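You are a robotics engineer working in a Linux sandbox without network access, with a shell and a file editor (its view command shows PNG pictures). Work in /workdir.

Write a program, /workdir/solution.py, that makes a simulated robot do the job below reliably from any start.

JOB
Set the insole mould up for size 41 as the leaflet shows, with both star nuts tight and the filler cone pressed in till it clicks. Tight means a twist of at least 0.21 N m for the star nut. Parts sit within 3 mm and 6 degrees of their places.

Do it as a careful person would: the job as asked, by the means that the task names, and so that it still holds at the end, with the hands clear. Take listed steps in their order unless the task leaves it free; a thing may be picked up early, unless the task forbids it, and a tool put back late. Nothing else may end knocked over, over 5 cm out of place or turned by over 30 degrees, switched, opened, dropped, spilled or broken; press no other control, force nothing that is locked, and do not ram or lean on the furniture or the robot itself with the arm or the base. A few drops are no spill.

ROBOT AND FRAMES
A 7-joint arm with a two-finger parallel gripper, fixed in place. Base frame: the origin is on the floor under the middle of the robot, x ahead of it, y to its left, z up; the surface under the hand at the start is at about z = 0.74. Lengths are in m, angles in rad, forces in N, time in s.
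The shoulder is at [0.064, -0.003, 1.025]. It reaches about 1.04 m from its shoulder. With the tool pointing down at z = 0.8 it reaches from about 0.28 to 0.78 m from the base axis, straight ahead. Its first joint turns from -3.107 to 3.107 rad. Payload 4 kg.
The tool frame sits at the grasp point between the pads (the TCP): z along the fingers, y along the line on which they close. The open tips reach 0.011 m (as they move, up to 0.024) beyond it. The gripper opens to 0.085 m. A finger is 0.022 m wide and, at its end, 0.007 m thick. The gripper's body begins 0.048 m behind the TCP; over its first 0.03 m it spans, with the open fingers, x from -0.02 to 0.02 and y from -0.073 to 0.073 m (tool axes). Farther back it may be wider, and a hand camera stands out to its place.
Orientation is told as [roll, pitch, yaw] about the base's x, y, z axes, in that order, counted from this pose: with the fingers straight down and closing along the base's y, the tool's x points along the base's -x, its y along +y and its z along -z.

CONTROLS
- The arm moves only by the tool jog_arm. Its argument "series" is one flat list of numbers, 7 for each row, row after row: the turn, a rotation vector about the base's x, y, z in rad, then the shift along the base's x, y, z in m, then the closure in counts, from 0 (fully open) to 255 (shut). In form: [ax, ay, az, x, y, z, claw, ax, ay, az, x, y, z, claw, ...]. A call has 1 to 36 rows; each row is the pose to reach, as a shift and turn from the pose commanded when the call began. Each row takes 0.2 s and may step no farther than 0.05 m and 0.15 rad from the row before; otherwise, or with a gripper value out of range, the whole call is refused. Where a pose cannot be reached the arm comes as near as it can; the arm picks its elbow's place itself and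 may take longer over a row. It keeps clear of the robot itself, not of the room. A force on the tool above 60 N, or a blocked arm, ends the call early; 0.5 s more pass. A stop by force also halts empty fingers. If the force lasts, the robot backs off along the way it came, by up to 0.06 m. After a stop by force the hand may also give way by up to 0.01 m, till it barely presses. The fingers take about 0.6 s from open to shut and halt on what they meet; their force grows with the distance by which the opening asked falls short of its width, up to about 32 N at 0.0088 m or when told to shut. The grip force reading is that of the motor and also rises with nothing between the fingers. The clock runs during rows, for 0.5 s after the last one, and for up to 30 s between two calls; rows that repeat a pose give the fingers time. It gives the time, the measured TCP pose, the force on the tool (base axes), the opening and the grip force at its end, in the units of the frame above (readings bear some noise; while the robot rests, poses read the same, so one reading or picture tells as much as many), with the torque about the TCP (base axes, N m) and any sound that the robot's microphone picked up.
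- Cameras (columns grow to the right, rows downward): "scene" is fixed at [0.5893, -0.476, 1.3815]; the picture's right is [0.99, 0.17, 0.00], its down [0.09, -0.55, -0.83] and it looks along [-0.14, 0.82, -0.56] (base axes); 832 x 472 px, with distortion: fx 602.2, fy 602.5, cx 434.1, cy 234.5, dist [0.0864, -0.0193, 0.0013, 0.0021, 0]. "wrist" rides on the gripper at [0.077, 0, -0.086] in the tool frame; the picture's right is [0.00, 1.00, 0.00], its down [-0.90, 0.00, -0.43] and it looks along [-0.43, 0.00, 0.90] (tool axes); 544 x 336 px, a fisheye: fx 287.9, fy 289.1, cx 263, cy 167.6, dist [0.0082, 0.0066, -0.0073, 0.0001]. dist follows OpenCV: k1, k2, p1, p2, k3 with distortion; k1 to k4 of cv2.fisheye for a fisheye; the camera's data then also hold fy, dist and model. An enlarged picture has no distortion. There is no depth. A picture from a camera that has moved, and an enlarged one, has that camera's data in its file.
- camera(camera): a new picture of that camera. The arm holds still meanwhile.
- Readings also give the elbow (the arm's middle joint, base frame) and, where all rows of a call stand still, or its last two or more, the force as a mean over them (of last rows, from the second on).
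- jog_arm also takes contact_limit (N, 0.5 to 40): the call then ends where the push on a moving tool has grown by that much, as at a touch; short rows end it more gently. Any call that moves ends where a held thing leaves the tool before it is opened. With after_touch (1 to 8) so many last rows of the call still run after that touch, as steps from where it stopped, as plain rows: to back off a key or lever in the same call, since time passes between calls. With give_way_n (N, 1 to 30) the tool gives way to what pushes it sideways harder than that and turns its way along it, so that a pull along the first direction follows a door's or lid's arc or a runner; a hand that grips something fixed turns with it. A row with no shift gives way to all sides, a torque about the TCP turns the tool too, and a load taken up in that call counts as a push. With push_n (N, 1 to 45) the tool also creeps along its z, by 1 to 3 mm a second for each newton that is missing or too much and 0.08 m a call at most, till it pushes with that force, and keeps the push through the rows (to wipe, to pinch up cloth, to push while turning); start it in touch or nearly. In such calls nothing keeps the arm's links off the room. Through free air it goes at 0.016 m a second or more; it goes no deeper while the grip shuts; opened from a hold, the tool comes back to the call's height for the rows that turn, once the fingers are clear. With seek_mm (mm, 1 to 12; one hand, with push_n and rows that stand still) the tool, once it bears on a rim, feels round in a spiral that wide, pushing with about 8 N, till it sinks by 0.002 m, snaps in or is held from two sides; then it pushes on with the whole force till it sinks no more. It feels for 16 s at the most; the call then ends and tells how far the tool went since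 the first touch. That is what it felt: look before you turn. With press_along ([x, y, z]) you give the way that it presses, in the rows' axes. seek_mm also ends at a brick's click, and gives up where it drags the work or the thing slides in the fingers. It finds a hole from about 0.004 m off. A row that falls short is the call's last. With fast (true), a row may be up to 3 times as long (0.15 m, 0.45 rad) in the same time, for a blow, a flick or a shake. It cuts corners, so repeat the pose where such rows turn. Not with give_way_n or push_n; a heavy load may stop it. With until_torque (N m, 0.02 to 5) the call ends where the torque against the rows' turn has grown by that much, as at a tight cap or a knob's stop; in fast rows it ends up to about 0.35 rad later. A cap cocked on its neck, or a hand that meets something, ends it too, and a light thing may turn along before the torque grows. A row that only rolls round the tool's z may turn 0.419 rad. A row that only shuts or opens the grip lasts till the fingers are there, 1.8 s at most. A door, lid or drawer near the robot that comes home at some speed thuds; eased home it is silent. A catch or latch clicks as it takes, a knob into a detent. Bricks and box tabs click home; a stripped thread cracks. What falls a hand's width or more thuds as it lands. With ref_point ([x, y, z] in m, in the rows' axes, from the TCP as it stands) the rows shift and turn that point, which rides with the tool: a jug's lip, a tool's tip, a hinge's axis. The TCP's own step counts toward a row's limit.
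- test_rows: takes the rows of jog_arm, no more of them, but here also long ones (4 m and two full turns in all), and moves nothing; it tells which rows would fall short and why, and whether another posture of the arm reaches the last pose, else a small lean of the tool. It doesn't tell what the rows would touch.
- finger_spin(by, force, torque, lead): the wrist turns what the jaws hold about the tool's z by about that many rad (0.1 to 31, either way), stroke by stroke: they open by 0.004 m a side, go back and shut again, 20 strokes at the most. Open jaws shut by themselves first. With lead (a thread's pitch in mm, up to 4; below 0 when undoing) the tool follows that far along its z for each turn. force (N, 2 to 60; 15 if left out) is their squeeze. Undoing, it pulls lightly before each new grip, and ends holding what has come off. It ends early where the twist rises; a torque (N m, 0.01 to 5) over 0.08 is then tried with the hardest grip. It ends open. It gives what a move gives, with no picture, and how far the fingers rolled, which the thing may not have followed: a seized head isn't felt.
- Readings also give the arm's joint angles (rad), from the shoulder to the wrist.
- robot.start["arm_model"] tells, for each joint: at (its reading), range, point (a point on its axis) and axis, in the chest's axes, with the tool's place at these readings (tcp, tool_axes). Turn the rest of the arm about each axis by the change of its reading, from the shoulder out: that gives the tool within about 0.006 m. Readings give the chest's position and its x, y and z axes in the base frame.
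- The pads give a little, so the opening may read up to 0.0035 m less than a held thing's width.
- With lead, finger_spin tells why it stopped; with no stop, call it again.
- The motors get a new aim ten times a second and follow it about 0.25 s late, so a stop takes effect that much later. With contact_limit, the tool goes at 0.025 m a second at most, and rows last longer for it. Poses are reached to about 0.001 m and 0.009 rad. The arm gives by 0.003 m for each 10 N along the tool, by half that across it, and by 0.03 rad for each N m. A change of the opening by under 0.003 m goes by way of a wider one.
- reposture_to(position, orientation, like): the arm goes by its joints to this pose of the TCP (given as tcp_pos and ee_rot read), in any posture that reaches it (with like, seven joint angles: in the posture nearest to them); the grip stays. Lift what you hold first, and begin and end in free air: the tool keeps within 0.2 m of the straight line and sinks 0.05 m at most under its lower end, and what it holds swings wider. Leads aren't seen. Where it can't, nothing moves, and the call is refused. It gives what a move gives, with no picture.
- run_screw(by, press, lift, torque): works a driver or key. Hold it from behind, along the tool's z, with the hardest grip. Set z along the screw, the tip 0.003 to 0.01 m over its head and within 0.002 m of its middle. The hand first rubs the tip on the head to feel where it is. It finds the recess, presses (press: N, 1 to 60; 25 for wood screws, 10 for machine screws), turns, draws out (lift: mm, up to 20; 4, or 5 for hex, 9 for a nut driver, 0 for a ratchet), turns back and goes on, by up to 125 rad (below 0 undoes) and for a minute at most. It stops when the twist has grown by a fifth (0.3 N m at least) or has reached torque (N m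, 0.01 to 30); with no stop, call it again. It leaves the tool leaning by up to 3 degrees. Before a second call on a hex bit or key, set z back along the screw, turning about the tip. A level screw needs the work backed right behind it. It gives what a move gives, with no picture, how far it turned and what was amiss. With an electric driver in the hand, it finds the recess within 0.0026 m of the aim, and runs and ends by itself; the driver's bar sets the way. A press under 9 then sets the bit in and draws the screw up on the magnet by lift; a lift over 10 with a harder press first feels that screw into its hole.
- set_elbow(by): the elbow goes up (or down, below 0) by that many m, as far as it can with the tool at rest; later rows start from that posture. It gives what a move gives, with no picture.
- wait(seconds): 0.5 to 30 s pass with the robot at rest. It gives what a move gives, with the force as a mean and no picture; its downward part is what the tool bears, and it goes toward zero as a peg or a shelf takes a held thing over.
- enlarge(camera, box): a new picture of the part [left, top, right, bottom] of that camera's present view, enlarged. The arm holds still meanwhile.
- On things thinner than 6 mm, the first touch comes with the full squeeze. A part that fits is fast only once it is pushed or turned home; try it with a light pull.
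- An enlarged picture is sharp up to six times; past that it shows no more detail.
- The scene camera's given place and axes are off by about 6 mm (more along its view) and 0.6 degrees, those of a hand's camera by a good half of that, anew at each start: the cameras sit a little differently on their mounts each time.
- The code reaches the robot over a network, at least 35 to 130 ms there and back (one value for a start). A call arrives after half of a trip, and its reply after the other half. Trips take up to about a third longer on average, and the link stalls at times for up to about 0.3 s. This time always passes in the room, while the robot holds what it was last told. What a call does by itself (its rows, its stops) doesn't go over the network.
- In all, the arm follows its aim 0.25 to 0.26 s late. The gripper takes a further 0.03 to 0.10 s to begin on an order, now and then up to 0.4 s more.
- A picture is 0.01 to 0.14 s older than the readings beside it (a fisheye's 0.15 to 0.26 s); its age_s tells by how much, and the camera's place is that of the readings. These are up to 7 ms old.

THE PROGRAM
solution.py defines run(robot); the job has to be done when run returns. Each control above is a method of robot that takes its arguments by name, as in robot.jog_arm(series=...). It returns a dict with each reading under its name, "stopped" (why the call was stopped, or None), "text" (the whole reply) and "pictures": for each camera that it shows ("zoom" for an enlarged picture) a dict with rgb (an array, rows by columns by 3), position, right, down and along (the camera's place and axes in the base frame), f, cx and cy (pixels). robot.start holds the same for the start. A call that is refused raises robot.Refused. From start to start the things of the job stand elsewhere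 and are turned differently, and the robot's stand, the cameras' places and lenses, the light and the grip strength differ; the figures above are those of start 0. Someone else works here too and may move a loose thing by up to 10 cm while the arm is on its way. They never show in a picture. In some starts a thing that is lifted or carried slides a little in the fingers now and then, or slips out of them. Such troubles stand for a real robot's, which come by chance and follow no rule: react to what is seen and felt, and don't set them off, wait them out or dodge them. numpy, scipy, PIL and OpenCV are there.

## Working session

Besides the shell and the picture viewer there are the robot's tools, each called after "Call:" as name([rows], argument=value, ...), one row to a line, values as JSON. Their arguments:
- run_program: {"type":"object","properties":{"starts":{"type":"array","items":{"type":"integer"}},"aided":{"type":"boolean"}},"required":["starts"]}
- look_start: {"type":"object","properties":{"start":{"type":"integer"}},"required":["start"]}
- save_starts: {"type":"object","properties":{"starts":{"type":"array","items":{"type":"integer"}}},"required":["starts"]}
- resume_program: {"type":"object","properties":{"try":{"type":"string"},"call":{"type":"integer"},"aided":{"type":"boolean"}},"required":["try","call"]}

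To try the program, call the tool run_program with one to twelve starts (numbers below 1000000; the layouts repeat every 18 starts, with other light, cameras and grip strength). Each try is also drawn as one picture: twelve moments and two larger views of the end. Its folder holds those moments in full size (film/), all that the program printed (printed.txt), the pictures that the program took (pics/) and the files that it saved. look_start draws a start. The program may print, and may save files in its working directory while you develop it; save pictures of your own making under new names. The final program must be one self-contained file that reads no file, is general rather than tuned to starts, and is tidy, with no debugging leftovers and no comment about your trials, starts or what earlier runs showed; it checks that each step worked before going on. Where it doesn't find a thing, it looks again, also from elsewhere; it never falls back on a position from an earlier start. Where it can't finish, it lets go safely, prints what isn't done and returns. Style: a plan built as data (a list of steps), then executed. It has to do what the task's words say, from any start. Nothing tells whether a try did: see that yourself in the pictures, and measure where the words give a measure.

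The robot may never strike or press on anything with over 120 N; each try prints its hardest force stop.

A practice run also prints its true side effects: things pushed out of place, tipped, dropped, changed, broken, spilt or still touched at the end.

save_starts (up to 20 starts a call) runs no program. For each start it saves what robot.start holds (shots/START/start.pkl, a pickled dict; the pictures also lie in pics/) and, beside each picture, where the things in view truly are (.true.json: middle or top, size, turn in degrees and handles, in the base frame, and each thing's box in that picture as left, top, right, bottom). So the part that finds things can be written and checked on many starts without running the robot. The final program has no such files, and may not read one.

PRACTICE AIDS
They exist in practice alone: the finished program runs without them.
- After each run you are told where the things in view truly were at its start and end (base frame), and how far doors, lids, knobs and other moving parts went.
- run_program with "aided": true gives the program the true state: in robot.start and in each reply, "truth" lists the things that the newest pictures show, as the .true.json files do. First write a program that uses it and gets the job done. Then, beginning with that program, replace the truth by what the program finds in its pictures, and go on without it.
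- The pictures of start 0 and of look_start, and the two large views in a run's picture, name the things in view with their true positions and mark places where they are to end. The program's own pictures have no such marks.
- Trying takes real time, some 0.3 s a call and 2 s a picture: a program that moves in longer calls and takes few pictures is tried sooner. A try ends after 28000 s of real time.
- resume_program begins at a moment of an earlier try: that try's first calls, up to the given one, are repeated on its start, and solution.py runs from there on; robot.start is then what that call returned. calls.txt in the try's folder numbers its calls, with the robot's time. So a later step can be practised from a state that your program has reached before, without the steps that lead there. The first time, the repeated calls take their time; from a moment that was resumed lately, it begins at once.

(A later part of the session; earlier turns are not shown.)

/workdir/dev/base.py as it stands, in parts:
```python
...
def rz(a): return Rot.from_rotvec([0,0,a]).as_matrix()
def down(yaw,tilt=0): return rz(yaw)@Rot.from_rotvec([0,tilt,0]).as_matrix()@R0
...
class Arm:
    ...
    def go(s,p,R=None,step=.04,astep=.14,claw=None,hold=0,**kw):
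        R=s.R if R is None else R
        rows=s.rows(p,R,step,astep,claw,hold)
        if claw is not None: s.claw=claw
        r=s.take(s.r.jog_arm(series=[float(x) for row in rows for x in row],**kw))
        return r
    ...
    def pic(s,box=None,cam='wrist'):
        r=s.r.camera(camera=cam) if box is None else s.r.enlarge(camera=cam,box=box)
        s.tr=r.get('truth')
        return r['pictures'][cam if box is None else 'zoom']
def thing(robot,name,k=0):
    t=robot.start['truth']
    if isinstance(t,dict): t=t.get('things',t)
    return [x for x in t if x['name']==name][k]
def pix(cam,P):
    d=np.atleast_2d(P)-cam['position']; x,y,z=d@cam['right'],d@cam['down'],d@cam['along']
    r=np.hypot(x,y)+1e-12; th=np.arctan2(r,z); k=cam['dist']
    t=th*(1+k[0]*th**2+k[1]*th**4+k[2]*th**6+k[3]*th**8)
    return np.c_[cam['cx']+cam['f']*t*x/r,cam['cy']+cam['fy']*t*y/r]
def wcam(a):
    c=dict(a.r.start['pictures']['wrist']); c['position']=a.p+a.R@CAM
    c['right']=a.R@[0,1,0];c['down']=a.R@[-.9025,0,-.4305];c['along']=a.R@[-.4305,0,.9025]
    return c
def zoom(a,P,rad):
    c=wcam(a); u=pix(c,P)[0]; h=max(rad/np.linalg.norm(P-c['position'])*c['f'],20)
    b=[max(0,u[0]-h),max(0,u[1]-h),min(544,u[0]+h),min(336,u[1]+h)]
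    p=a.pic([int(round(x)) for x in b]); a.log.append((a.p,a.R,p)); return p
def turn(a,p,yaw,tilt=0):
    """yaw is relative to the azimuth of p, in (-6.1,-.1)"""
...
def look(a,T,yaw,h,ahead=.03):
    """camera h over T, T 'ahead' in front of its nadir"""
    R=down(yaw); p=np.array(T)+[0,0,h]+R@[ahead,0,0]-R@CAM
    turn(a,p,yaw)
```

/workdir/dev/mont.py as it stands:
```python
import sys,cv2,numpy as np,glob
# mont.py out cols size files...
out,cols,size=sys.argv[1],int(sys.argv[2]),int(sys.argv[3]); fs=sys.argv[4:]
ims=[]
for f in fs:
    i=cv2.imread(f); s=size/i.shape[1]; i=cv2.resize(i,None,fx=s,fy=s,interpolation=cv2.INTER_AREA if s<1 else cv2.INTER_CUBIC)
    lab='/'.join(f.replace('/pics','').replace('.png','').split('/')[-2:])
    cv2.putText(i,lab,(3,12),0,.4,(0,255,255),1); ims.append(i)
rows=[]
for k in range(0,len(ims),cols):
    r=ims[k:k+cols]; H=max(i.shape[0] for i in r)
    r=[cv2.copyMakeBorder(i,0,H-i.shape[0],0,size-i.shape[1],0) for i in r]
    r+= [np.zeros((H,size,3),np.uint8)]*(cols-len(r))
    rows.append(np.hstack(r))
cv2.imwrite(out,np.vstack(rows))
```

View /workdir/dev/v/a.png

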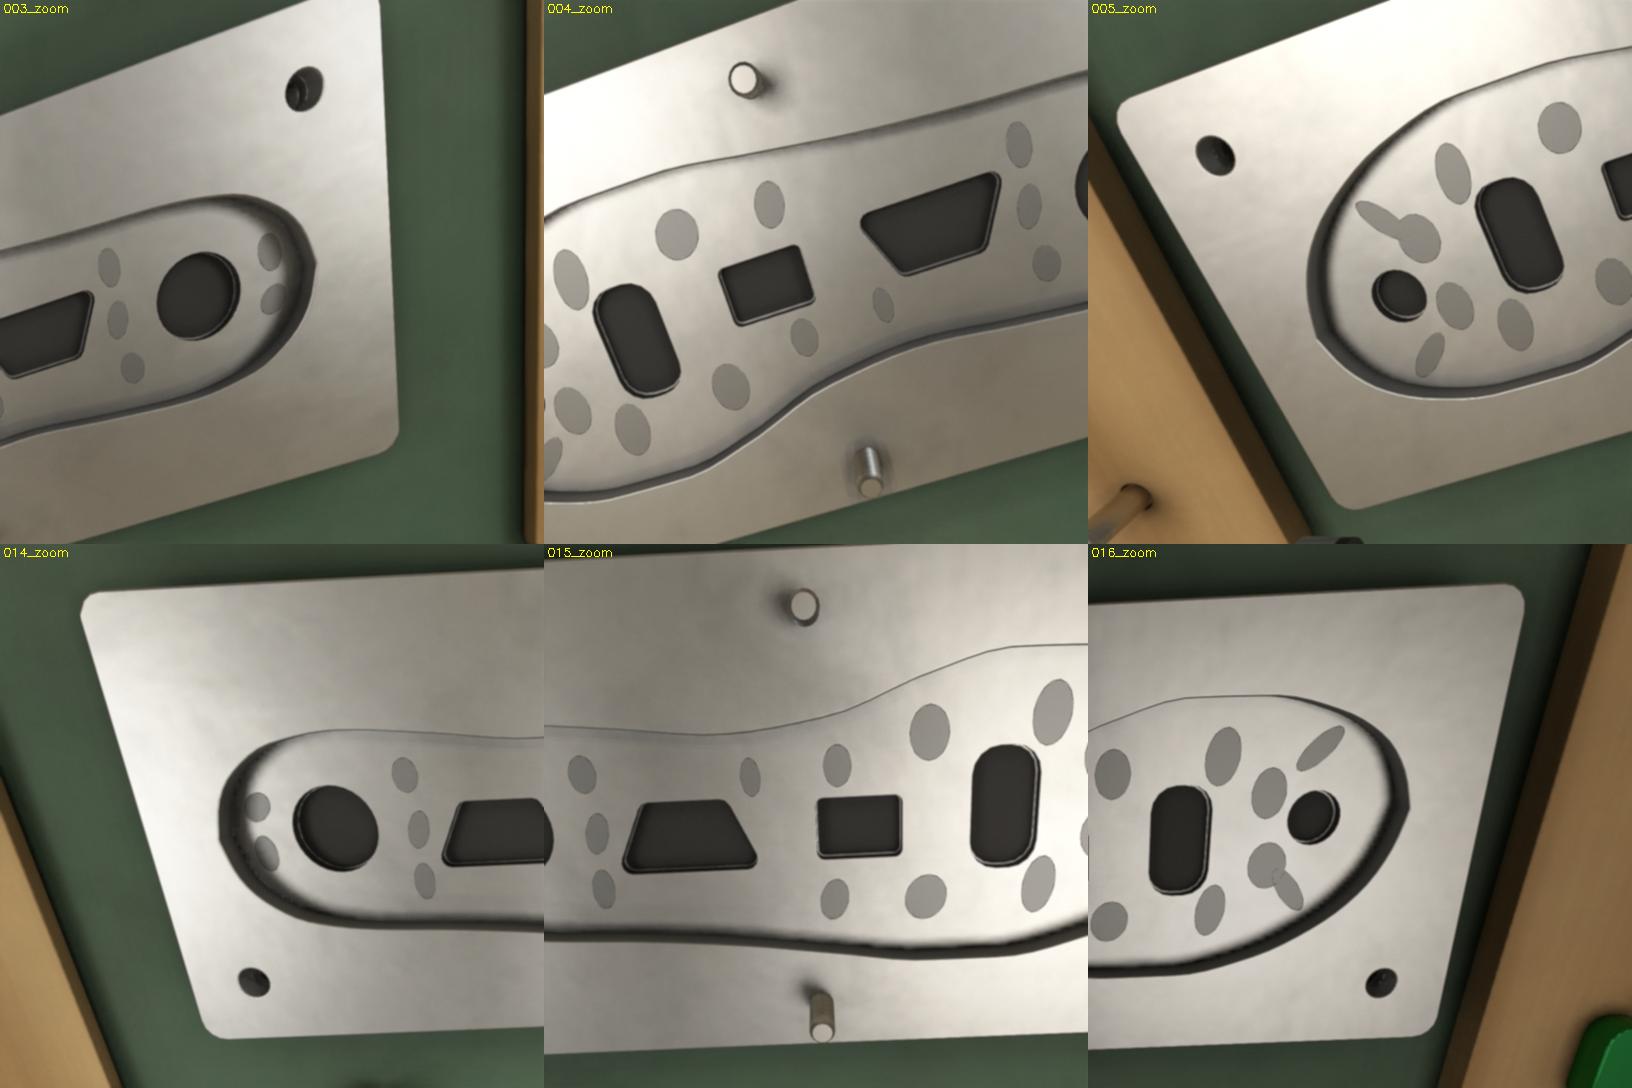

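View /workdir/dev/v/b.png

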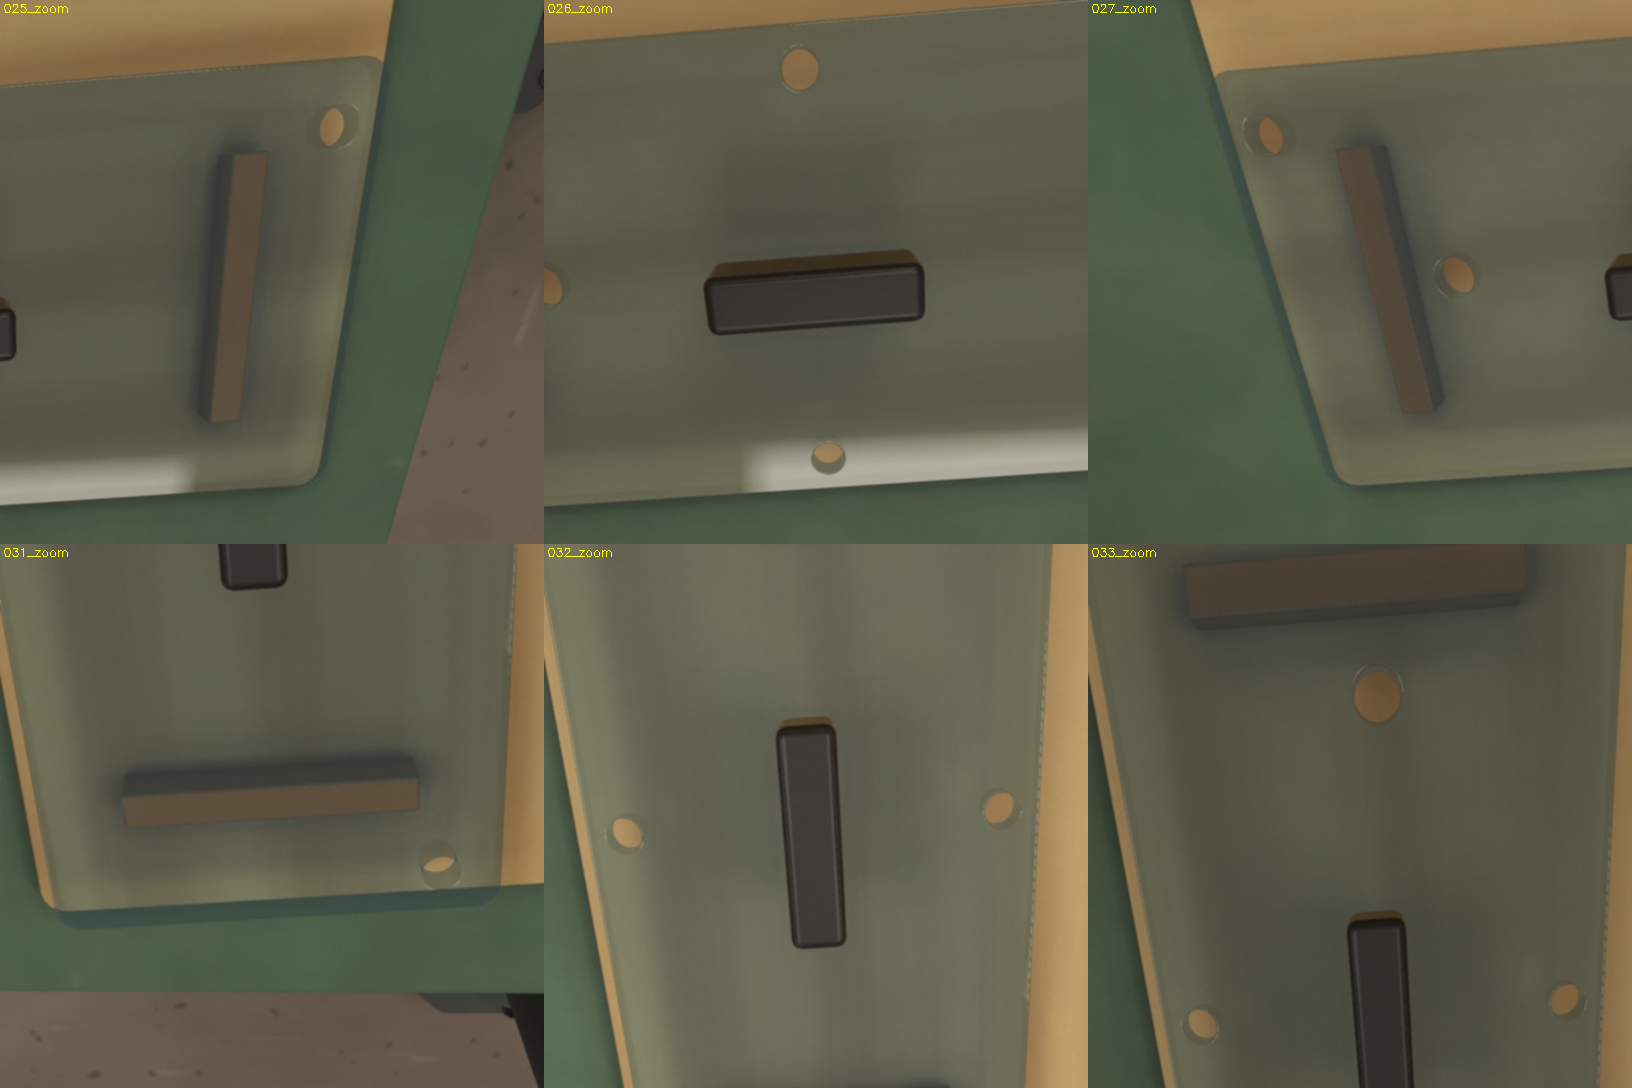

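```bash
cd /workdir; cat > dev/e3.py <<'E'
def run(robot):
    a=Arm(robot); out={}
    for n,k in (('heel core',0),('arch core',0),('gold size plug',0),('ball core',0),('toe core',0),('guide pin',0),('star nut',0),('filler cone',0)):
        m=thing(robot,n,k); c=np.array(m['centre']); az=np.arctan2(c[1],c[0]); a.log=[]
        for yaw,h,ah in ((az-1.0,.19,.0),(az-1.0,.17,.16) if n!='filler cone' else (az-1.6,.17,.16),(az-2.6,.19,.08)):
            look(a,c,yaw,h,ah)
            zoom(a,c,.033)
        out[n]=(m,a.log)
        a.go(a.p+[0,0,.05])
    pickle.dump(out,open('log.pkl','wb'))
    a.go([.5,.2,.95],down(-1.0)); a.pic(cam='scene')
    s=robot.start['pictures']['scene']
    def sz(h):
        d=a.p+[0,0,.09]-s['position']; u=s['cx']+s['f']*(d@s['right'])/(d@s['along']); v=s['cy']+s['f']*(d@s['down'])/(d@s['along'])
        a.pic([int(u-h),max(0,int(v-h)),int(u+h),int(v+h)],'scene')
    sz(130); turn(a,a.p,-2.6); sz(130)
E
cat dev/base.py dev/e3.py > solution.py
```

```text
(no output)
```

Call:
run_program(starts=[16], aided=true)

```text
start 16: the program ran to its end; ended at 83 s after 61 calls; force stops 0; side effects: none; picture: runs/005_start16/film.png
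truly, at the start (base frame, m): insole mould middle [0.471, 0.425, 0.767], turned -42.0 degrees; heel core middle [0.783, 0.173, 0.747], turned 66.0 degrees; arch core middle [0.757, 0.324, 0.747], turned 169.0 degrees; gold size plug middle [0.607, 0.083, 0.765], turned -45.0 degrees; ball core middle [0.582, 0.207, 0.765], turned -45.0 degrees; toe core middle [0.486, 0.222, 0.747], turned 121.0 degrees; guide pin middle [0.674, 0.306, 0.767], turned 135.0 degrees; guide pin middle [0.745, 0.235, 0.767], turned 135.0 degrees; clear mould plate middle [0.183, 0.667, 0.783], turned 49.0 degrees; star nut middle [0.386, 0.272, 0.749], turned -36.0 degrees; star nut middle [0.308, 0.403, 0.749], turned 164.0 degrees; filler cone middle [0.577, 0.493, 0.764], turned 47.0 degrees; grey size plug middle [0.564, 0.126, 0.765], turned -45.0 degrees; mould parts board middle [0.639, 0.2, 0.749], turned -45.0 degrees
truly, at the end (base frame, m): insole mould middle [0.471, 0.425, 0.767], turned -42.0 degrees; heel core middle [0.783, 0.173, 0.747], turned 66.0 degrees; arch core middle [0.757, 0.324, 0.747], turned 169.0 degrees; gold size plug middle [0.607, 0.083, 0.765], turned -45.0 degrees; ball core middle [0.582, 0.207, 0.765], turned -45.0 degrees; toe core middle [0.486, 0.222, 0.747], turned 121.0 degrees; guide pin middle [0.674, 0.306, 0.767], turned 135.0 degrees; guide pin middle [0.745, 0.235, 0.767], turned 135.0 degrees; clear mould plate middle [0.183, 0.667, 0.783], turned 49.0 degrees; star nut middle [0.386, 0.272, 0.749], turned -36.0 degrees; star nut middle [0.308, 0.403, 0.749], turned 164.0 degrees; filler cone middle [0.577, 0.493, 0.764], turned 47.0 degrees; grey size plug middle [0.564, 0.126, 0.765], turned -45.0 degrees; mould parts board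 middle [0.639, 0.2, 0.749], turned -45.0 degrees
int 4 at its end (1 is at the shoulder); short by 0.005 m and 0.07 rad)
joints allow a turn about the tool's z of: [4.014, -1.92]
chest position: [-0.0, -0.0002, 1.0248]
chest axes: [[1.0, 0.0, 0.0], [0.0, 1.0, 0.0], [0.0, 0.0, 1.0]]
clock: 10.5
tcp_pos: [0.7588, 0.1968, 0.8615]
ee_rot: [0.018, 0.007, -1.806]
contact_force: [-0.5, -1.1, 0.3]
moment: [-0.02, -0.01, 0.02]
width: 0.0853
gripper_force: 0.0
joint angles: [0.272, 1.351, -0.042, 0.049, 0.044, 1.723, 1.061]
elbow: [0.4565, 0.1047, 1.1161]
out of reach, approached as far as the arm can: row 1 (row 1: joint 4 at its end (1 is at the shoulder); short by 0.009 m and 0.105 rad)
joints allow a turn about the tool's z of: [4.014, -1.92]
chest position: [-0.0, -0.0002, 1.0248]
chest axes: [[1.0, 0.0, 0.0], [0.0, 1.0, 0.0], [0.0, 0.0, 1.0]]
clock: 15.7
tcp_pos: [0.6867, 0.3701, 0.8298]
ee_rot: [0.007, 0.002, -0.599]
contact_force: [0.1, 0.4, -0.7]
moment: [0.01, 0.02, 0.0]
width: 0.0853
gripper_force: 0.0
joint angles: [0.541, 1.396, 0.768, 0.021, -0.77, 1.726, 2.016]
elbow: [0.4233, 0.2091, 1.0947]
out of reach, approached as far as the arm can: row 1 (row 1: joint 4 at its end (1 is at the shoulder); short by 0.009 m and 0.122 rad)
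joints allow a turn about the tool's z of: [5.061, -0.873]
chest position: [-0.0, -0.0002, 1.0248]
chest axes: [[1.0, 0.0, 0.0], [0.0, 1.0, 0.0], [0.0, 0.0, 1.0]]
clock: 49.6
tcp_pos: [0.7301, 0.2649, 0.87]
ee_rot: [0.002, -0.007, -0.614]
contact_force: [-0.8, 0.6, 0.1]
moment: [-0.05, -0.02, -0.03]
width: 0.0853
gripper_force: 0.0
joint angles: [0.394, 1.335, 0.904, 0.035, -0.894, 1.778, 2.162]
elbow: [0.4429, 0.1532, 1.1175]
out of reach, approached as far as the arm can: row 13 (row 13: joint 4 at its end (1 is at the shoulder); short by 0.007 m and 0.035 rad)
joints allow a turn about the tool's z of: [5.236, -0.873]
chest position: [-0.0, -0.0002, 1.0248]
chest axes: [[1.0, 0.0, 0.0], [0.0, 1.0, 0.0], [0.0, 0.0, 1.0]]
clock: 70.2
tcp_pos: [0.6221, 0.4511, 0.87]
ee_rot: [0.005, -0.004, -0.468]
contact_force: [0.1, -0.1, 0.1]
moment: [0.02, 0.0, 0.0]
width: 0.0853
gripper_force: 0.0
joint angles: [0.695, 1.33, 0.757, 0.052, -0.749, 1.766, 2.016]
elbow: [0.3784, 0.2576, 1.1206]
out of reach, approached as far as the arm can: row 13 (row 13: joint 4 at its end (1 is at the shoulder); short by 0.012 m and 0.052 rad)
joints allow a turn about the tool's z of: [5.061, -1.047]
chest position: [-0.0, -0.0002, 1.0248]
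chest axes: [[1.0, 0.0, 0.0], [0.0, 1.0, 0.0], [0.0, 0.0, 1.0]]
```

```bash
cd /workdir; python3 dev/mont.py dev/v/a.png 6 280 $(ls runs/005*/pics/*zoom.png | head -24);  python3 dev/mont.py dev/v/b.png 2 700 $(ls runs/005*/pics/*zoom.png | tail -2)
```

```text
(no output)
```

View /workdir/dev/v/a.png

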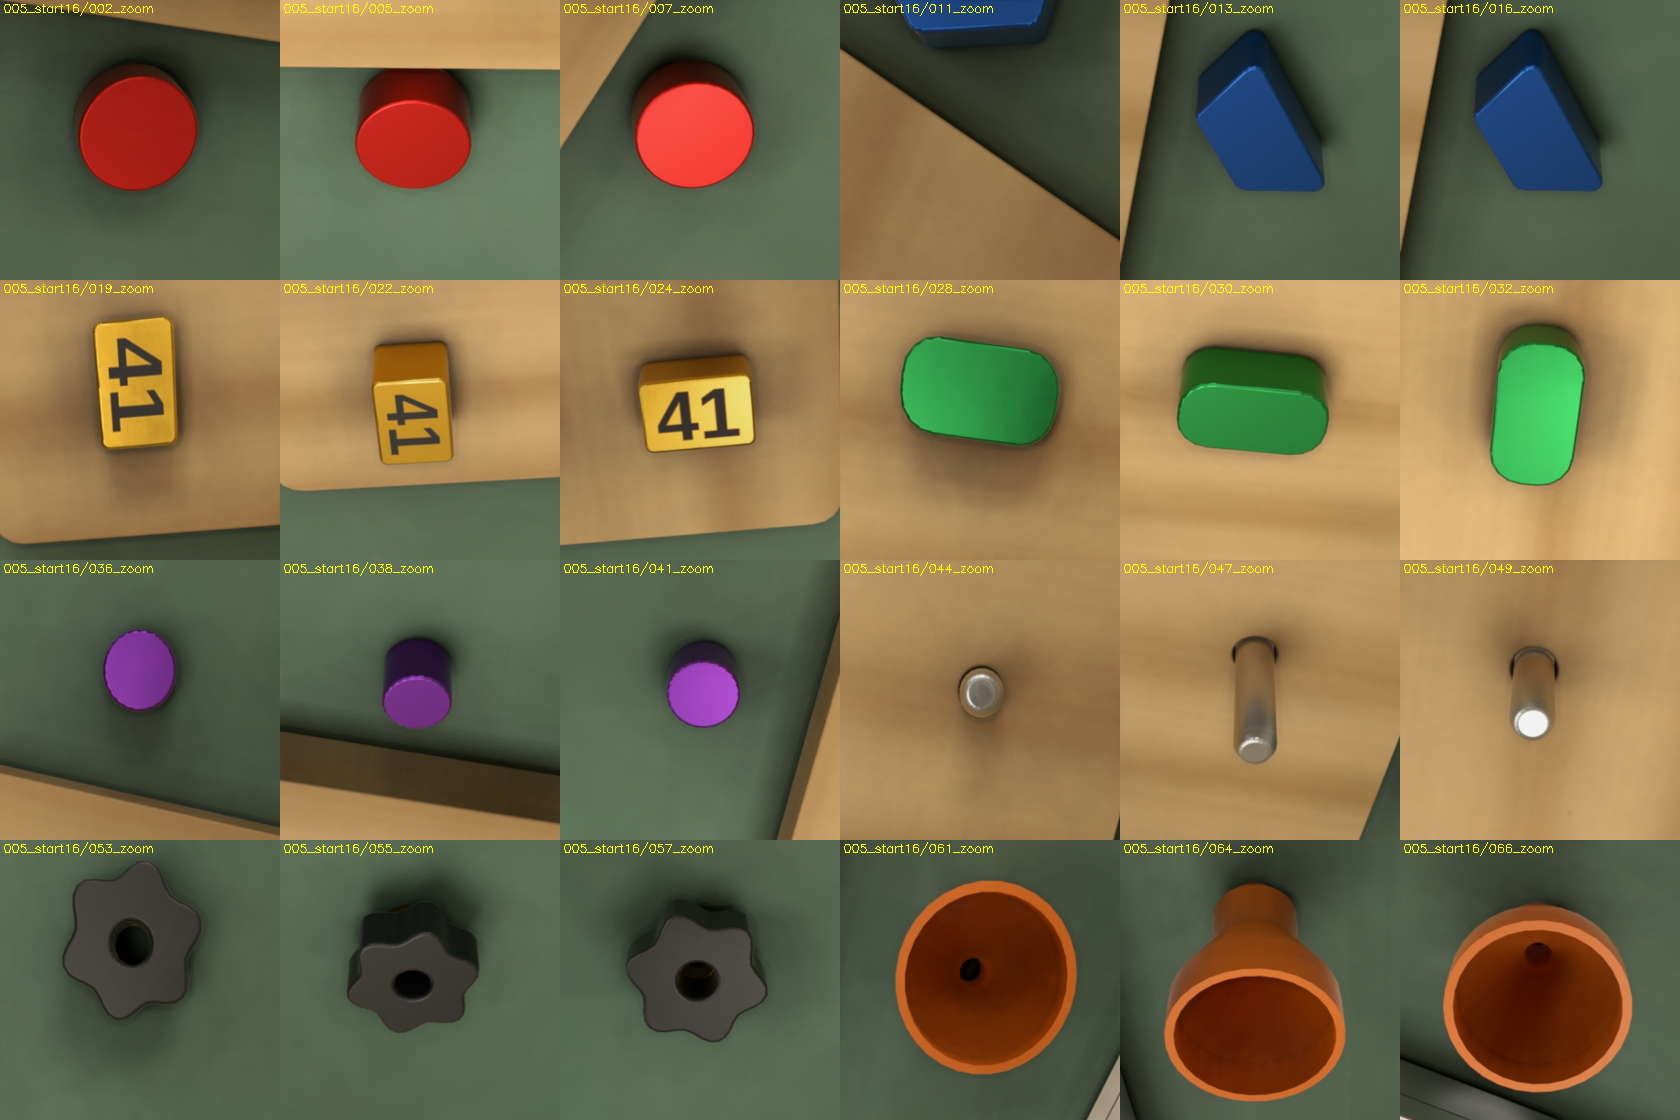

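View /workdir/dev/v/b.png

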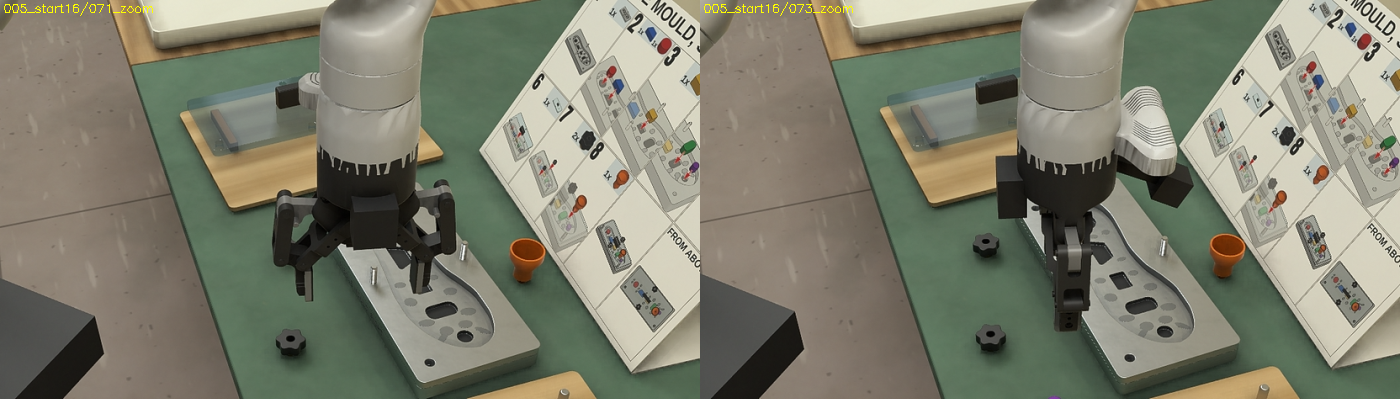

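```bash
cd /workdir; cat > dev/geo.py <<'E'
import numpy as np, cv2, pickle
from scipy.spatial.transform import Rotation as Rot
from scipy.optimize import least_squares
from scipy import ndimage as ndi
def campose(p,he):
    A=np.c_[p['right'],p['down'],p['along']]; u,_,vt=np.linalg.svd(A); A=u@vt
    return np.array(p['position'])+A@he[:3], A@Rot.from_rotvec(he[3:6]).as_matrix()
def proj(p,he,P):
    c,A=campose(p,he); d=(P-c)@A
    return np.stack([p['cx']+p['f']*d[...,0]/d[...,2],p['cy']+p['f']*d[...,1]/d[...,2]],-1)
def back(p,he,uv,z):
    c,A=campose(p,he); d=np.c_[(uv[:,0]-p['cx'])/p['f'],(uv[:,1]-p['cy'])/p['f'],np.ones(len(uv))]@A.T
    return c+d*((z-c[2])/d[:,2])[:,None]
def ortho(p,he,c,yaw,z,hx,hy,res):
    X,Y=np.meshgrid(np.arange(-hx,hx+res/2,res),np.arange(hy,-hy-res/2,-res))
    P=np.stack([c[0]+X*np.cos(yaw)-Y*np.sin(yaw),c[1]+X*np.sin(yaw)+Y*np.cos(yaw),X*0+z],-1)
    uv=proj(p,he,P).astype(np.float32)
    return cv2.remap(p['rgb'],uv[...,0],uv[...,1],cv2.INTER_LINEAR)
E
cat > dev/b1.py <<'E'
import sys; sys.path.insert(0,'dev')
from geo import *
L=pickle.load(open('runs/004_start16/log.pkl','rb'))
V=[p for _,_,p in L[:16] if 'dist' not in p]
for _,_,p in L[:4]: print(p['position'],p['along'],p['age_s'])
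c=np.array([.471,.425]);yaw=np.radians(-42)
he=np.zeros(6)
o=[ortho(p,he,c,yaw,.762,.16,.08,.0002) for p in V[6:9]]
im=np.max(o,0)
for x in range(-150,151,50): cv2.line(im,(800+x*5,0),(800+x*5,800),(255,0,0),1)
for y in range(-50,51,50): cv2.line(im,(0,400-y*5),(1600,400-y*5),(255,0,0),1)
cv2.imwrite('dev/v/a.png',im[...,::-1])
E
python3 dev/b1.py
```

```text
[0.4287 0.3978 1.0288] [ 0.3715  0.2089 -0.9046] 0.255
[0.4286 0.3977 1.0283] [ 0.3712  0.2087 -0.9048] 0.238
[0.4286 0.3977 1.0279] [ 0.3711  0.2086 -0.9048] 0.255
[0.4286 0.397  1.0286] [ 0.3729  0.2098 -0.9038] 0.228
```

View /workdir/dev/v/a.png

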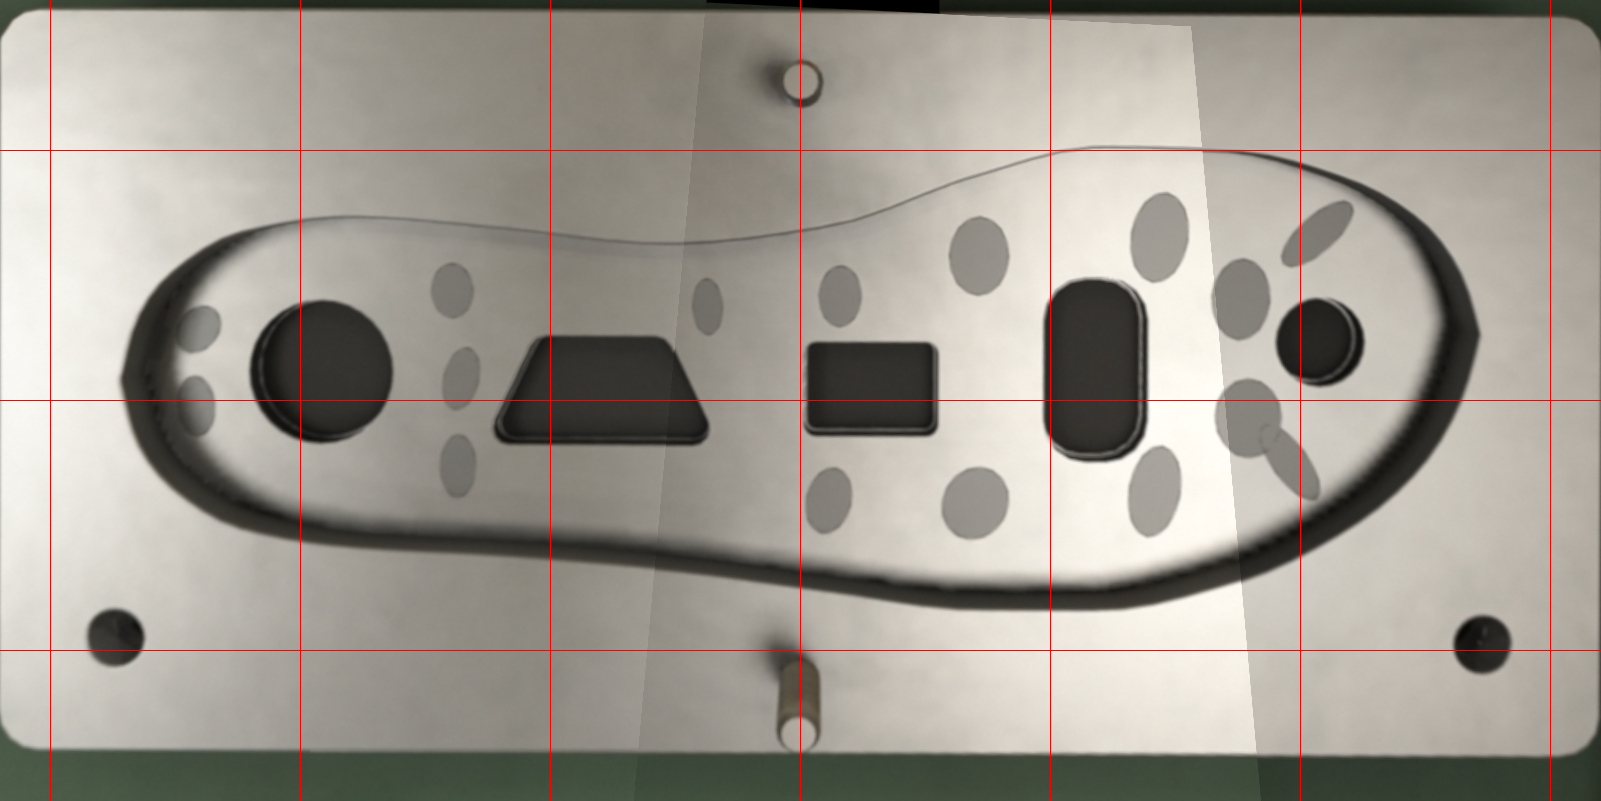

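```bash
cd /workdir; cat >> dev/geo.py <<'E'
def rpoly(core,r,n=48):
    """points and normals round a convex polygon (ccw) grown by r"""
    core=np.array(core,float); P=[];N=[]
    if len(core)==1:
        a=np.arange(n)*2*np.pi/n; N=np.c_[np.cos(a),np.sin(a)]; return core[0]+r*N,N
    m=len(core)
    for i in range(m):
        a,b,c=core[i],core[(i+1)%m],core[(i+2)%m]
        t=(b-a)/np.linalg.norm(b-a); n1=np.array([t[1],-t[0]]); t2=(c-b)/np.linalg.norm(c-b); n2=np.array([t2[1],-t2[0]])
        for s in (np.arange(n//6)+.5)/(n//6): P.append(a+(b-a)*s+r*n1);N.append(n1)
        a1=np.arctan2(n1[1],n1[0]); da=(np.arctan2(n2[1],n2[0])-a1)%(2*np.pi)
        for s in (np.arange(4)+.5)/4:
            v=np.array([np.cos(a1+da*s),np.sin(a1+da*s)]); P.append(b+r*v);N.append(v)
    return np.array(P),np.array(N)
def rect(w,h,r,c=(0,0)): return [(c[0]+sx*(w/2-r),c[1]+sy*(h/2-r)) for sx,sy in((-1,-1),(1,-1),(1,1),(-1,1))],r
def edges(img,u,n,rng,pol=1):
    s=np.arange(-rng,rng+.01,.5); q=(u[:,None]+n[:,None]*s[None,:,None]).astype(np.float32)
    ok=(q>=1).all((1,2))&(q[...,0]<img.shape[1]-2).all(1)&(q[...,1]<img.shape[0]-2).all(1)
    v=cv2.remap(img,q[...,0],q[...,1],cv2.INTER_LINEAR)
    g=ndi.gaussian_filter1d(v,1.5,axis=1,order=1)*2
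    g=g*pol if pol else abs(g)
    if g.ndim==3: g=np.linalg.norm(g,axis=2)
    k=np.clip(g.argmax(1),1,len(s)-2); i=np.arange(len(u)); a,b,c=g[i,k-1],g[i,k],g[i,k+1]
    off=s[k]+.5*np.clip(.5*(a-c)/np.minimum(a-2*b+c,-1e-6),-1,1)
    return u+n*off[:,None],ok&(k>1)&(k<len(s)-2),b
E
cat > dev/b2.py <<'E'
import sys; sys.path.insert(0,'dev')
from geo import *
np.set_printoptions(precision=2,suppress=True,linewidth=200)
L=pickle.load(open('runs/004_start16/log.pkl','rb'))
for k in range(0,32,4): print(np.array([(L[k+j][2]['position']-L[k+3][2]['position'])*1e3 for j in range(3)]).ravel())
V=[p for _,_,p in L[:16] if 'dist' not in p]
G=[cv2.cvtColor(p['rgb'],cv2.COLOR_RGB2GRAY).astype(np.float32) for p in V]
P0=dict(hx=0,hy=0,hz=0,ra=0,rb=0,rc=0,x=471,y=425,yaw=-42,zf=762,zt=770,zs=794,W=310,H=144,Rr=8,
 hex=-95.5,hey=5,her=14.3,ax=-39.5,ay=1.5,aw1=18,aw2=11,ah=8,ar=3,gx=14,gy=2,gw=27,gh=19,gr=2,bx=59,by=5.5,bw=21,bh=37,br=8.5,tx=104,ty=11,tr=8.8,p1x=-133,p1y=-47,p2x=133,p2y=-47,pr=5.7,s1x=0,s1y=60,s2x=0,s2y=-60,sr=3.4)
K=list(P0)
def model(x):
    d=dict(zip(K,x)); g=type('o',(),d)
    S=[([(g.hex,g.hey)],g.her,g.zf,1),([(g.ax-g.aw1,g.ay-g.ah),(g.ax+g.aw1,g.ay-g.ah),(g.ax+g.aw2,g.ay+g.ah),(g.ax-g.aw2,g.ay+g.ah)],g.ar,g.zf,1),(*rect(g.gw,g.gh,g.gr,(g.gx,g.gy)),g.zf,1),(*rect(g.bw,g.bh,g.br,(g.bx,g.by)),g.zf,1),([(g.tx,g.ty)],g.tr,g.zf,1),([(g.p1x,g.p1y)],g.pr,g.zt,1),([(g.p2x,g.p2y)],g.pr,g.zt,1),([(g.s1x,g.s1y)],g.sr,g.zs,-1),([(g.s2x,g.s2y)],g.sr,g.zs,-1),(*rect(g.W,g.H,g.Rr),g.zt,-1)]
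    R=Rot.from_euler('z',g.yaw,degrees=True).as_matrix(); P=[];N=[];pol=[];idx=[]
    for j,(core,r,z,po) in enumerate(S):
        p,n=rpoly(core,r,48 if j<9 else 240); P.append((np.c_[p,p[:,0]*0+z]@R.T+[g.x,g.y,0])/1e3); N.append(np.c_[n,n[:,0]*0]@R.T); pol+=[po]*len(p); idx+=[j]*len(p)
    return np.vstack(P),np.vstack(N),np.array(pol),np.array(idx),np.r_[x[:3]/1e3,np.radians(x[3:6])]
x=np.array(list(P0.values()),float); x0=x.copy()
for it,rng in enumerate((25,15,8,5,4,3,3)):
    P,N,pol,idx,he=model(x); obs=[]
    for p,g in zip(V,G):
        u=proj(p,he,P); T=np.cross([0,0,1],N); t=proj(p,he,P+T*1e-4)-u; n=np.c_[t[:,1],-t[:,0]]; n/=np.linalg.norm(n,axis=1)[:,None]
        n*=np.sign(((proj(p,he,P+N*1e-4)-u)*n).sum(1))[:,None]
        e,ok,st=edges(g,u,n,rng,pol[:,None]); ok&=st>5
        if it<3: ok&=(idx!=7)&(idx!=8)
        obs.append((e,n,ok))
    free=[i for i,k in enumerate(K) if it>0 or k in('hx','hy','hz','ra','rb','rc','x','y','yaw','zf','zt')]
    def res(y):
        xx=x.copy(); xx[free]=y; P,N,_,_,he=model(xx)
        return np.concatenate([((proj(p,he,P[ok])-e[ok])*n[ok]).sum(1) for p,(e,n,ok) in zip(V,obs)]+[(xx-x0)*.02,[(xx[K.index('zt')]-770)*100]])
    r=least_squares(res,x[free],loss='soft_l1',f_scale=.5); x[free]=r.x
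    print(it,np.median(abs(r.fun)),len(r.fun))
print({k:round(float(v),2) for k,v in zip(K,x)})
P,N,pol,idx,he=model(x)
for p,(e,n,ok) in zip(V,obs):
    d=((proj(p,he,P[ok])-e[ok])*n[ok]).sum(1); s=np.linalg.lstsq(n[ok][abs(d)<2],d[abs(d)<2],rcond=None)[0]; print(round(p['f']),s,np.median(abs(d)).round(2),np.median(abs(d-n[ok]@s)).round(2))
E
python3 dev/b2.py
```

```text
[ 0.1  0.8  0.2  0.   0.7 -0.3  0.   0.7 -0.7]
[ 0.2  0.  -0.1  0.1  0.1  0.   0.   0.1 -0.1]
[-0.3  0.  -0.1 -0.2  0.1  0.2 -0.1  0.   0.2]
[-0.1  0.  -0.1 -0.1  0.  -0.1  0.   0.  -0.1]
[-0.1  0.   0.4 -0.1  0.   0.3 -0.1  0.   0.1]
[-0.1  0.1 -0.2 -0.1  0.  -0.1  0.   0.   0. ]
[ 0.2 -0.2 -0.1  0.1 -0.1  0.   0.1  0.   0. ]
[0. 0. 0. 0. 0. 0. 0. 0. 0.]Traceback (most recent call last):
  File "/workdir/dev/b2.py", line 24, in <module>
    e,ok,st=edges(g,u,n,rng,pol[:,None]); ok&=st>5
            ~~~~~^^^^^^^^^^^^^^^^^^^^^^^
  File "/workdir/dev/geo.py", line 39, in edges
    g=g*pol if pol else abs(g)
               ^^^
ValueError: The truth value of an array with more than one element is ambiguous. Use a.any() or a.all()
```

```bash
cd /workdir; sed -i 's/g=g\*pol if pol else abs(g)/g=abs(g) if pol is None else g*pol/' dev/geo.py; python3 dev/b2.py | tail -20
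```

```text
0 3.1351116812196365 1817
1 0.6067754141748691 2296
2 0.5464595064037796 2390
3 0.5458375161631661 2481
4 0.551715361093242 2508
5 0.5273078855359372 2490
6 0.5152898482533551 2481
{'hx': -14.3, 'hy': 0.67, 'hz': 23.2, 'ra': -0.23, 'rb': 8.65, 'rc': -17.84, 'x': 471.17, 'y': 424.35, 'yaw': -22.45, 'zf': 760.9, 'zt': 770.0, 'zs': 788.81, 'W': 286.24, 'H': 132.32, 'Rr': 7.65, 'hex': -88.86, 'hey': -0.04, 'her': 13.24, 'ax': -37.06, 'ay': -3.42, 'aw1': 16.66, 'aw2': 10.33, 'ah': 6.65, 'ar': 3.33, 'gx': 12.81, 'gy': -3.03, 'gw': 24.75, 'gh': 16.99, 'gr': 2.14, 'bx': 54.52, 'by': 0.6, 'bw': 19.07, 'bh': 33.4, 'br': 7.91, 'tx': 96.06, 'ty': 6.4, 'tr': 8.15, 'p1x': -122.09, 'p1y': -46.21, 'p2x': 122.13, 'p2y': -46.58, 'pr': 5.16, 's1x': 0.04, 's1y': 60.58, 's2x': 0.21, 's2y': -60.51, 'sr': 4.03}
715 [-0.08 -0.96] 0.66 0.45
844 [-1.19  0.13] 0.72 0.47
852 [1.34 1.56] 1.16 0.2
828 [ 0.8  -0.83] 0.88 0.53
847 [-0.02  0.23] 0.59 0.54
1034 [-0.4   0.45] 0.35 0.24
782 [0.31 0.13] 0.27 0.28
844 [-0.53  0.23] 0.52 0.57
757 [-0.25 -0.39] 0.53 0.45
1028 [-0.13 -0.21] 0.42 0.34
844 [-0.04  0.29] 0.48 0.47
828 [ 0.39 -0.12] 0.56 0.45
```

```bash
cd /workdir; cat > dev/e4.py <<'E'
def run(robot):
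    a=Arm(robot)
    m=thing(robot,'insole mould'); c=np.array([*m['centre'][:2],.77]); y=np.radians(m['yaw']); ex=np.array([np.cos(y),np.sin(y),0]); az=np.arctan2(c[1],c[0]-.06)
    for rel,lean,side,off,h in ((-.4,0,0,(-.03,0),.19),(-1.57,0,0,(-.05,.08),.17),(-1.57,0,0,(-.05,-.08),.22),(-1.57,.4,0,(-.08,0),.17),(-3.14,0,0,(-.1,0),.17),(-3.14,.4,0,(-.12,0),.2),(-4.7,0,0,(-.05,0),.17),(-4.7,0,.4,(-.05,0.0),.17),(-5.8,0,0,(0,0),.13)):
        p=c+rz(az)@[*off,h]
        turn(a,p,az+rel)
        R=Rot.from_rotvec(rz(az)@[side,-lean,0]).as_matrix()@down(az+rel)
        r=a.go(p,R,hold=4)
        if 'short' in r['text']: print(r['text'])
        c0=wcam(a)
        a.log.append((a.p,a.R,a.pic()))
        for s in (-.1,0,.1):
            u=pix(c0,c+ex*s)[0]
            if 15<u[0]<530 and 15<u[1]<320: zoom(a,c+ex*s,.07)
        a.go(p,down(az+rel))
    pickle.dump(a.log,open('log.pkl','wb'))
E
cat dev/base.py dev/e4.py > solution.py
```

```text
(no output)
```

Call:
run_program(starts=[12], aided=true)

```text
start 12: the program ran to its end; ended at 44 s after 57 calls; force stops 0; side effects: none; picture: runs/006_start12/film.png
truly, at the start (base frame, m): insole mould middle [0.467, 0.359, 0.767], turned -45.0 degrees; heel core middle [0.356, 0.283, 0.747], turned -73.0 degrees; arch core middle [0.755, 0.183, 0.765], turned -36.0 degrees; gold size plug middle [0.593, 0.002, 0.765], turned -44.0 degrees; ball core middle [0.566, 0.125, 0.765], turned -44.0 degrees; toe core middle [0.777, 0.095, 0.747], turned -49.0 degrees; guide pin middle [0.655, 0.226, 0.767], turned 136.0 degrees; guide pin middle [0.727, 0.157, 0.767], turned 136.0 degrees; clear mould plate middle [0.16, 0.623, 0.783], turned 35.0 degrees; star nut middle [0.453, 0.551, 0.749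], turned -92.0 degrees; star nut middle [0.585, 0.436, 0.749], turned 143.0 degrees; filler cone middle [0.698, -0.038, 0.764], turned -97.0 degrees; mould lid board middle [0.184, 0.588, 0.751], turned -55.0 degrees
truly, at the end (base frame, m): insole mould middle [0.467, 0.359, 0.767], turned -45.0 degrees; heel core middle [0.356, 0.283, 0.747], turned -73.0 degrees; arch core middle [0.755, 0.183, 0.765], turned -36.0 degrees; gold size plug middle [0.593, 0.002, 0.765], turned -44.0 degrees; ball core middle [0.566, 0.125, 0.765], turned -44.0 degrees; toe core middle [0.777, 0.095, 0.747], turned -49.0 degrees; guide pin middle [0.655, 0.226, 0.767], turned 136.0 degrees; guide pin middle [0.727, 0.157, 0.767], turned 136.0 degrees; clear mould plate middle [0.16, 0.623, 0.783], turned 35.0 degrees; star nut middle [0.453, 0.551, 0.749], turned -92.0 degrees; star nut middle [0.585, 0.436, 0.749], turned 143.0 degrees; filler cone middle [0.698, -0.038, 0.764], turned -97.0 degrees; mould leaflet middle [0.663, 0.562, 0.873], turned -48.0 degrees; mould parts board middle [0.622, 0.119, 0.749], turned -44.0 degrees; grey size plug middle [0.55, 0.043, 0.765], turned -44.0 degrees; mould lid board middle [0.184, 0.588, 0.751], turned -55.0 degrees
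```

```bash
cd /workdir; python3 dev/mont.py dev/v/a.png 3 400 $(ls runs/006*/pics/*wrist.png | tail -9)
```

```text
(no output)
```

View /workdir/dev/v/a.png

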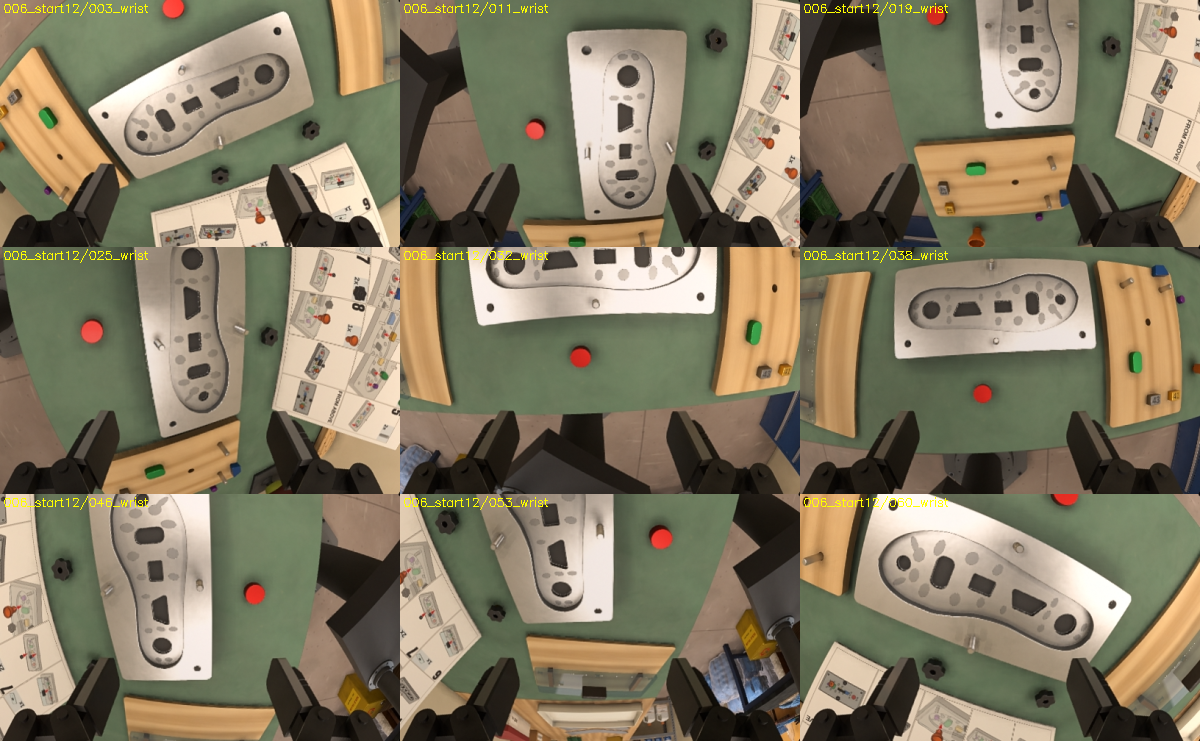

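```bash
cd /workdir; python3 - <<'E'
s=open('dev/b2.py').read()
s=s.replace("runs/004_start16","runs/006_start12").replace("for k in range(0,32,4): print(np.array([(L[k+j][2]['position']-L[k+3][2]['position'])*1e3 for j in range(3)]).ravel())\n","").replace("L[:16]","L").replace("x=471,y=425,yaw=-42","x=467,y=359,yaw=-45")
s=s.replace(",[(xx[K.index('zt')]-770)*100]","").replace("hey=5,","hey=0,").replace("ay=1.5","ay=-3.6").replace("gy=2,","gy=-3,").replace("by=5.5","by=0.6").replace("ty=11","ty=7").replace("p1y=-47","p1y=-50").replace("p2y=-47","p2y=-50").replace("s1y=60","s1y=58").replace("s2y=-60","s2y=-58").replace("(25,15,8,5,4,3,3)","(25,15,8,8,8,5,4,3,3)")
s+='''
ims=[]
for p in V[:6]:
    im=cv2.resize(p['rgb'],None,fx=1,fy=1).copy()
    for u in proj(p,he,P): 
        if abs(u).max()<2000: cv2.circle(im,(int(u[0]*16),int(u[1]*16)),12,(255,0,0),-1,cv2.LINE_AA,4)
    ims.append(im)
cv2.imwrite('dev/v/a.png',np.hstack(ims[:3])[...,::-1])
'''
open('dev/b3.py','w').write(s)
E
python3 dev/b3.py
```

```text
0 0.6448906056418009 3855
1 0.29707530299939644 3888
2 0.29878299785662094 3963
3 0.3215024139229795 4747
4 0.30366057117012835 4778
5 0.3007774533070091 4804
6 0.3017763767816912 4813
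7 0.30076380828612265 4821
8 0.3010452110209579 4821
{'hx': 0.25, 'hy': -2.08, 'hz': 9.82, 'ra': 0.01, 'rb': -0.07, 'rc': -0.14, 'x': 467.39, 'y': 359.34, 'yaw': -44.98, 'zf': 758.52, 'zt': 768.26, 'zs': 793.52, 'W': 308.56, 'H': 142.97, 'Rr': 8.04, 'hex': -95.66, 'hey': -0.13, 'her': 14.42, 'ax': -39.8, 'ay': -3.59, 'aw1': 17.97, 'aw2': 10.91, 'ah': 7.33, 'ar': 3.65, 'gx': 14.1, 'gy': -3.09, 'gw': 26.87, 'gh': 18.98, 'gr': 2.57, 'bx': 58.92, 'by': 0.89, 'bw': 20.93, 'bh': 36.91, 'br': 8.98, 'tx': 103.76, 'ty': 6.85, 'tr': 8.92, 'p1x': -131.71, 'p1y': -50.05, 'p2x': 131.66, 'p2y': -50.02, 'pr': 5.68, 's1x': 0.1, 's1y': 56.79, 's2x': 0.12, 's2y': -56.93, 'sr': 2.95}
909 [-0.32  0.47] 0.35 0.13
1081 [-0.18  0.93] 0.69 0.15
1130 [-0.05  0.8 ] 0.54 0.13
895 [-0.23 -0.21] 0.32 0.16
1083 [-0.32 -0.35] 0.31 0.12
1182 [-0.17 -0.41] 0.28 0.19
1016 [-0.18 -0.15] 0.34 0.27
1154 [ 0.17 -0.44] 0.31 0.16
1018 [-0.17 -0.14] 0.17 0.11
1204 [-0.09 -0.18] 0.21 0.15
752 [ 0.11 -1.07] 0.68 0.17
1035 [0.82 0.02] 0.56 0.13
1096 [ 0.75 -0.08] 0.43 0.12
1025 [ 0.45 -0.07] 0.3 0.15
1112 [0.14 0.23] 0.18 0.14
932 [0.08 0.55] 0.32 0.1
1086 [0.07 0.38] 0.25 0.15
790 [-0.2   0.01] 0.16 0.1
837 [ 0.55 -0.09] 0.33 0.17
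814 [ 0.15 -0.04] 0.21 0.22
636 [-0.12 -0.33] 0.18 0.2
```

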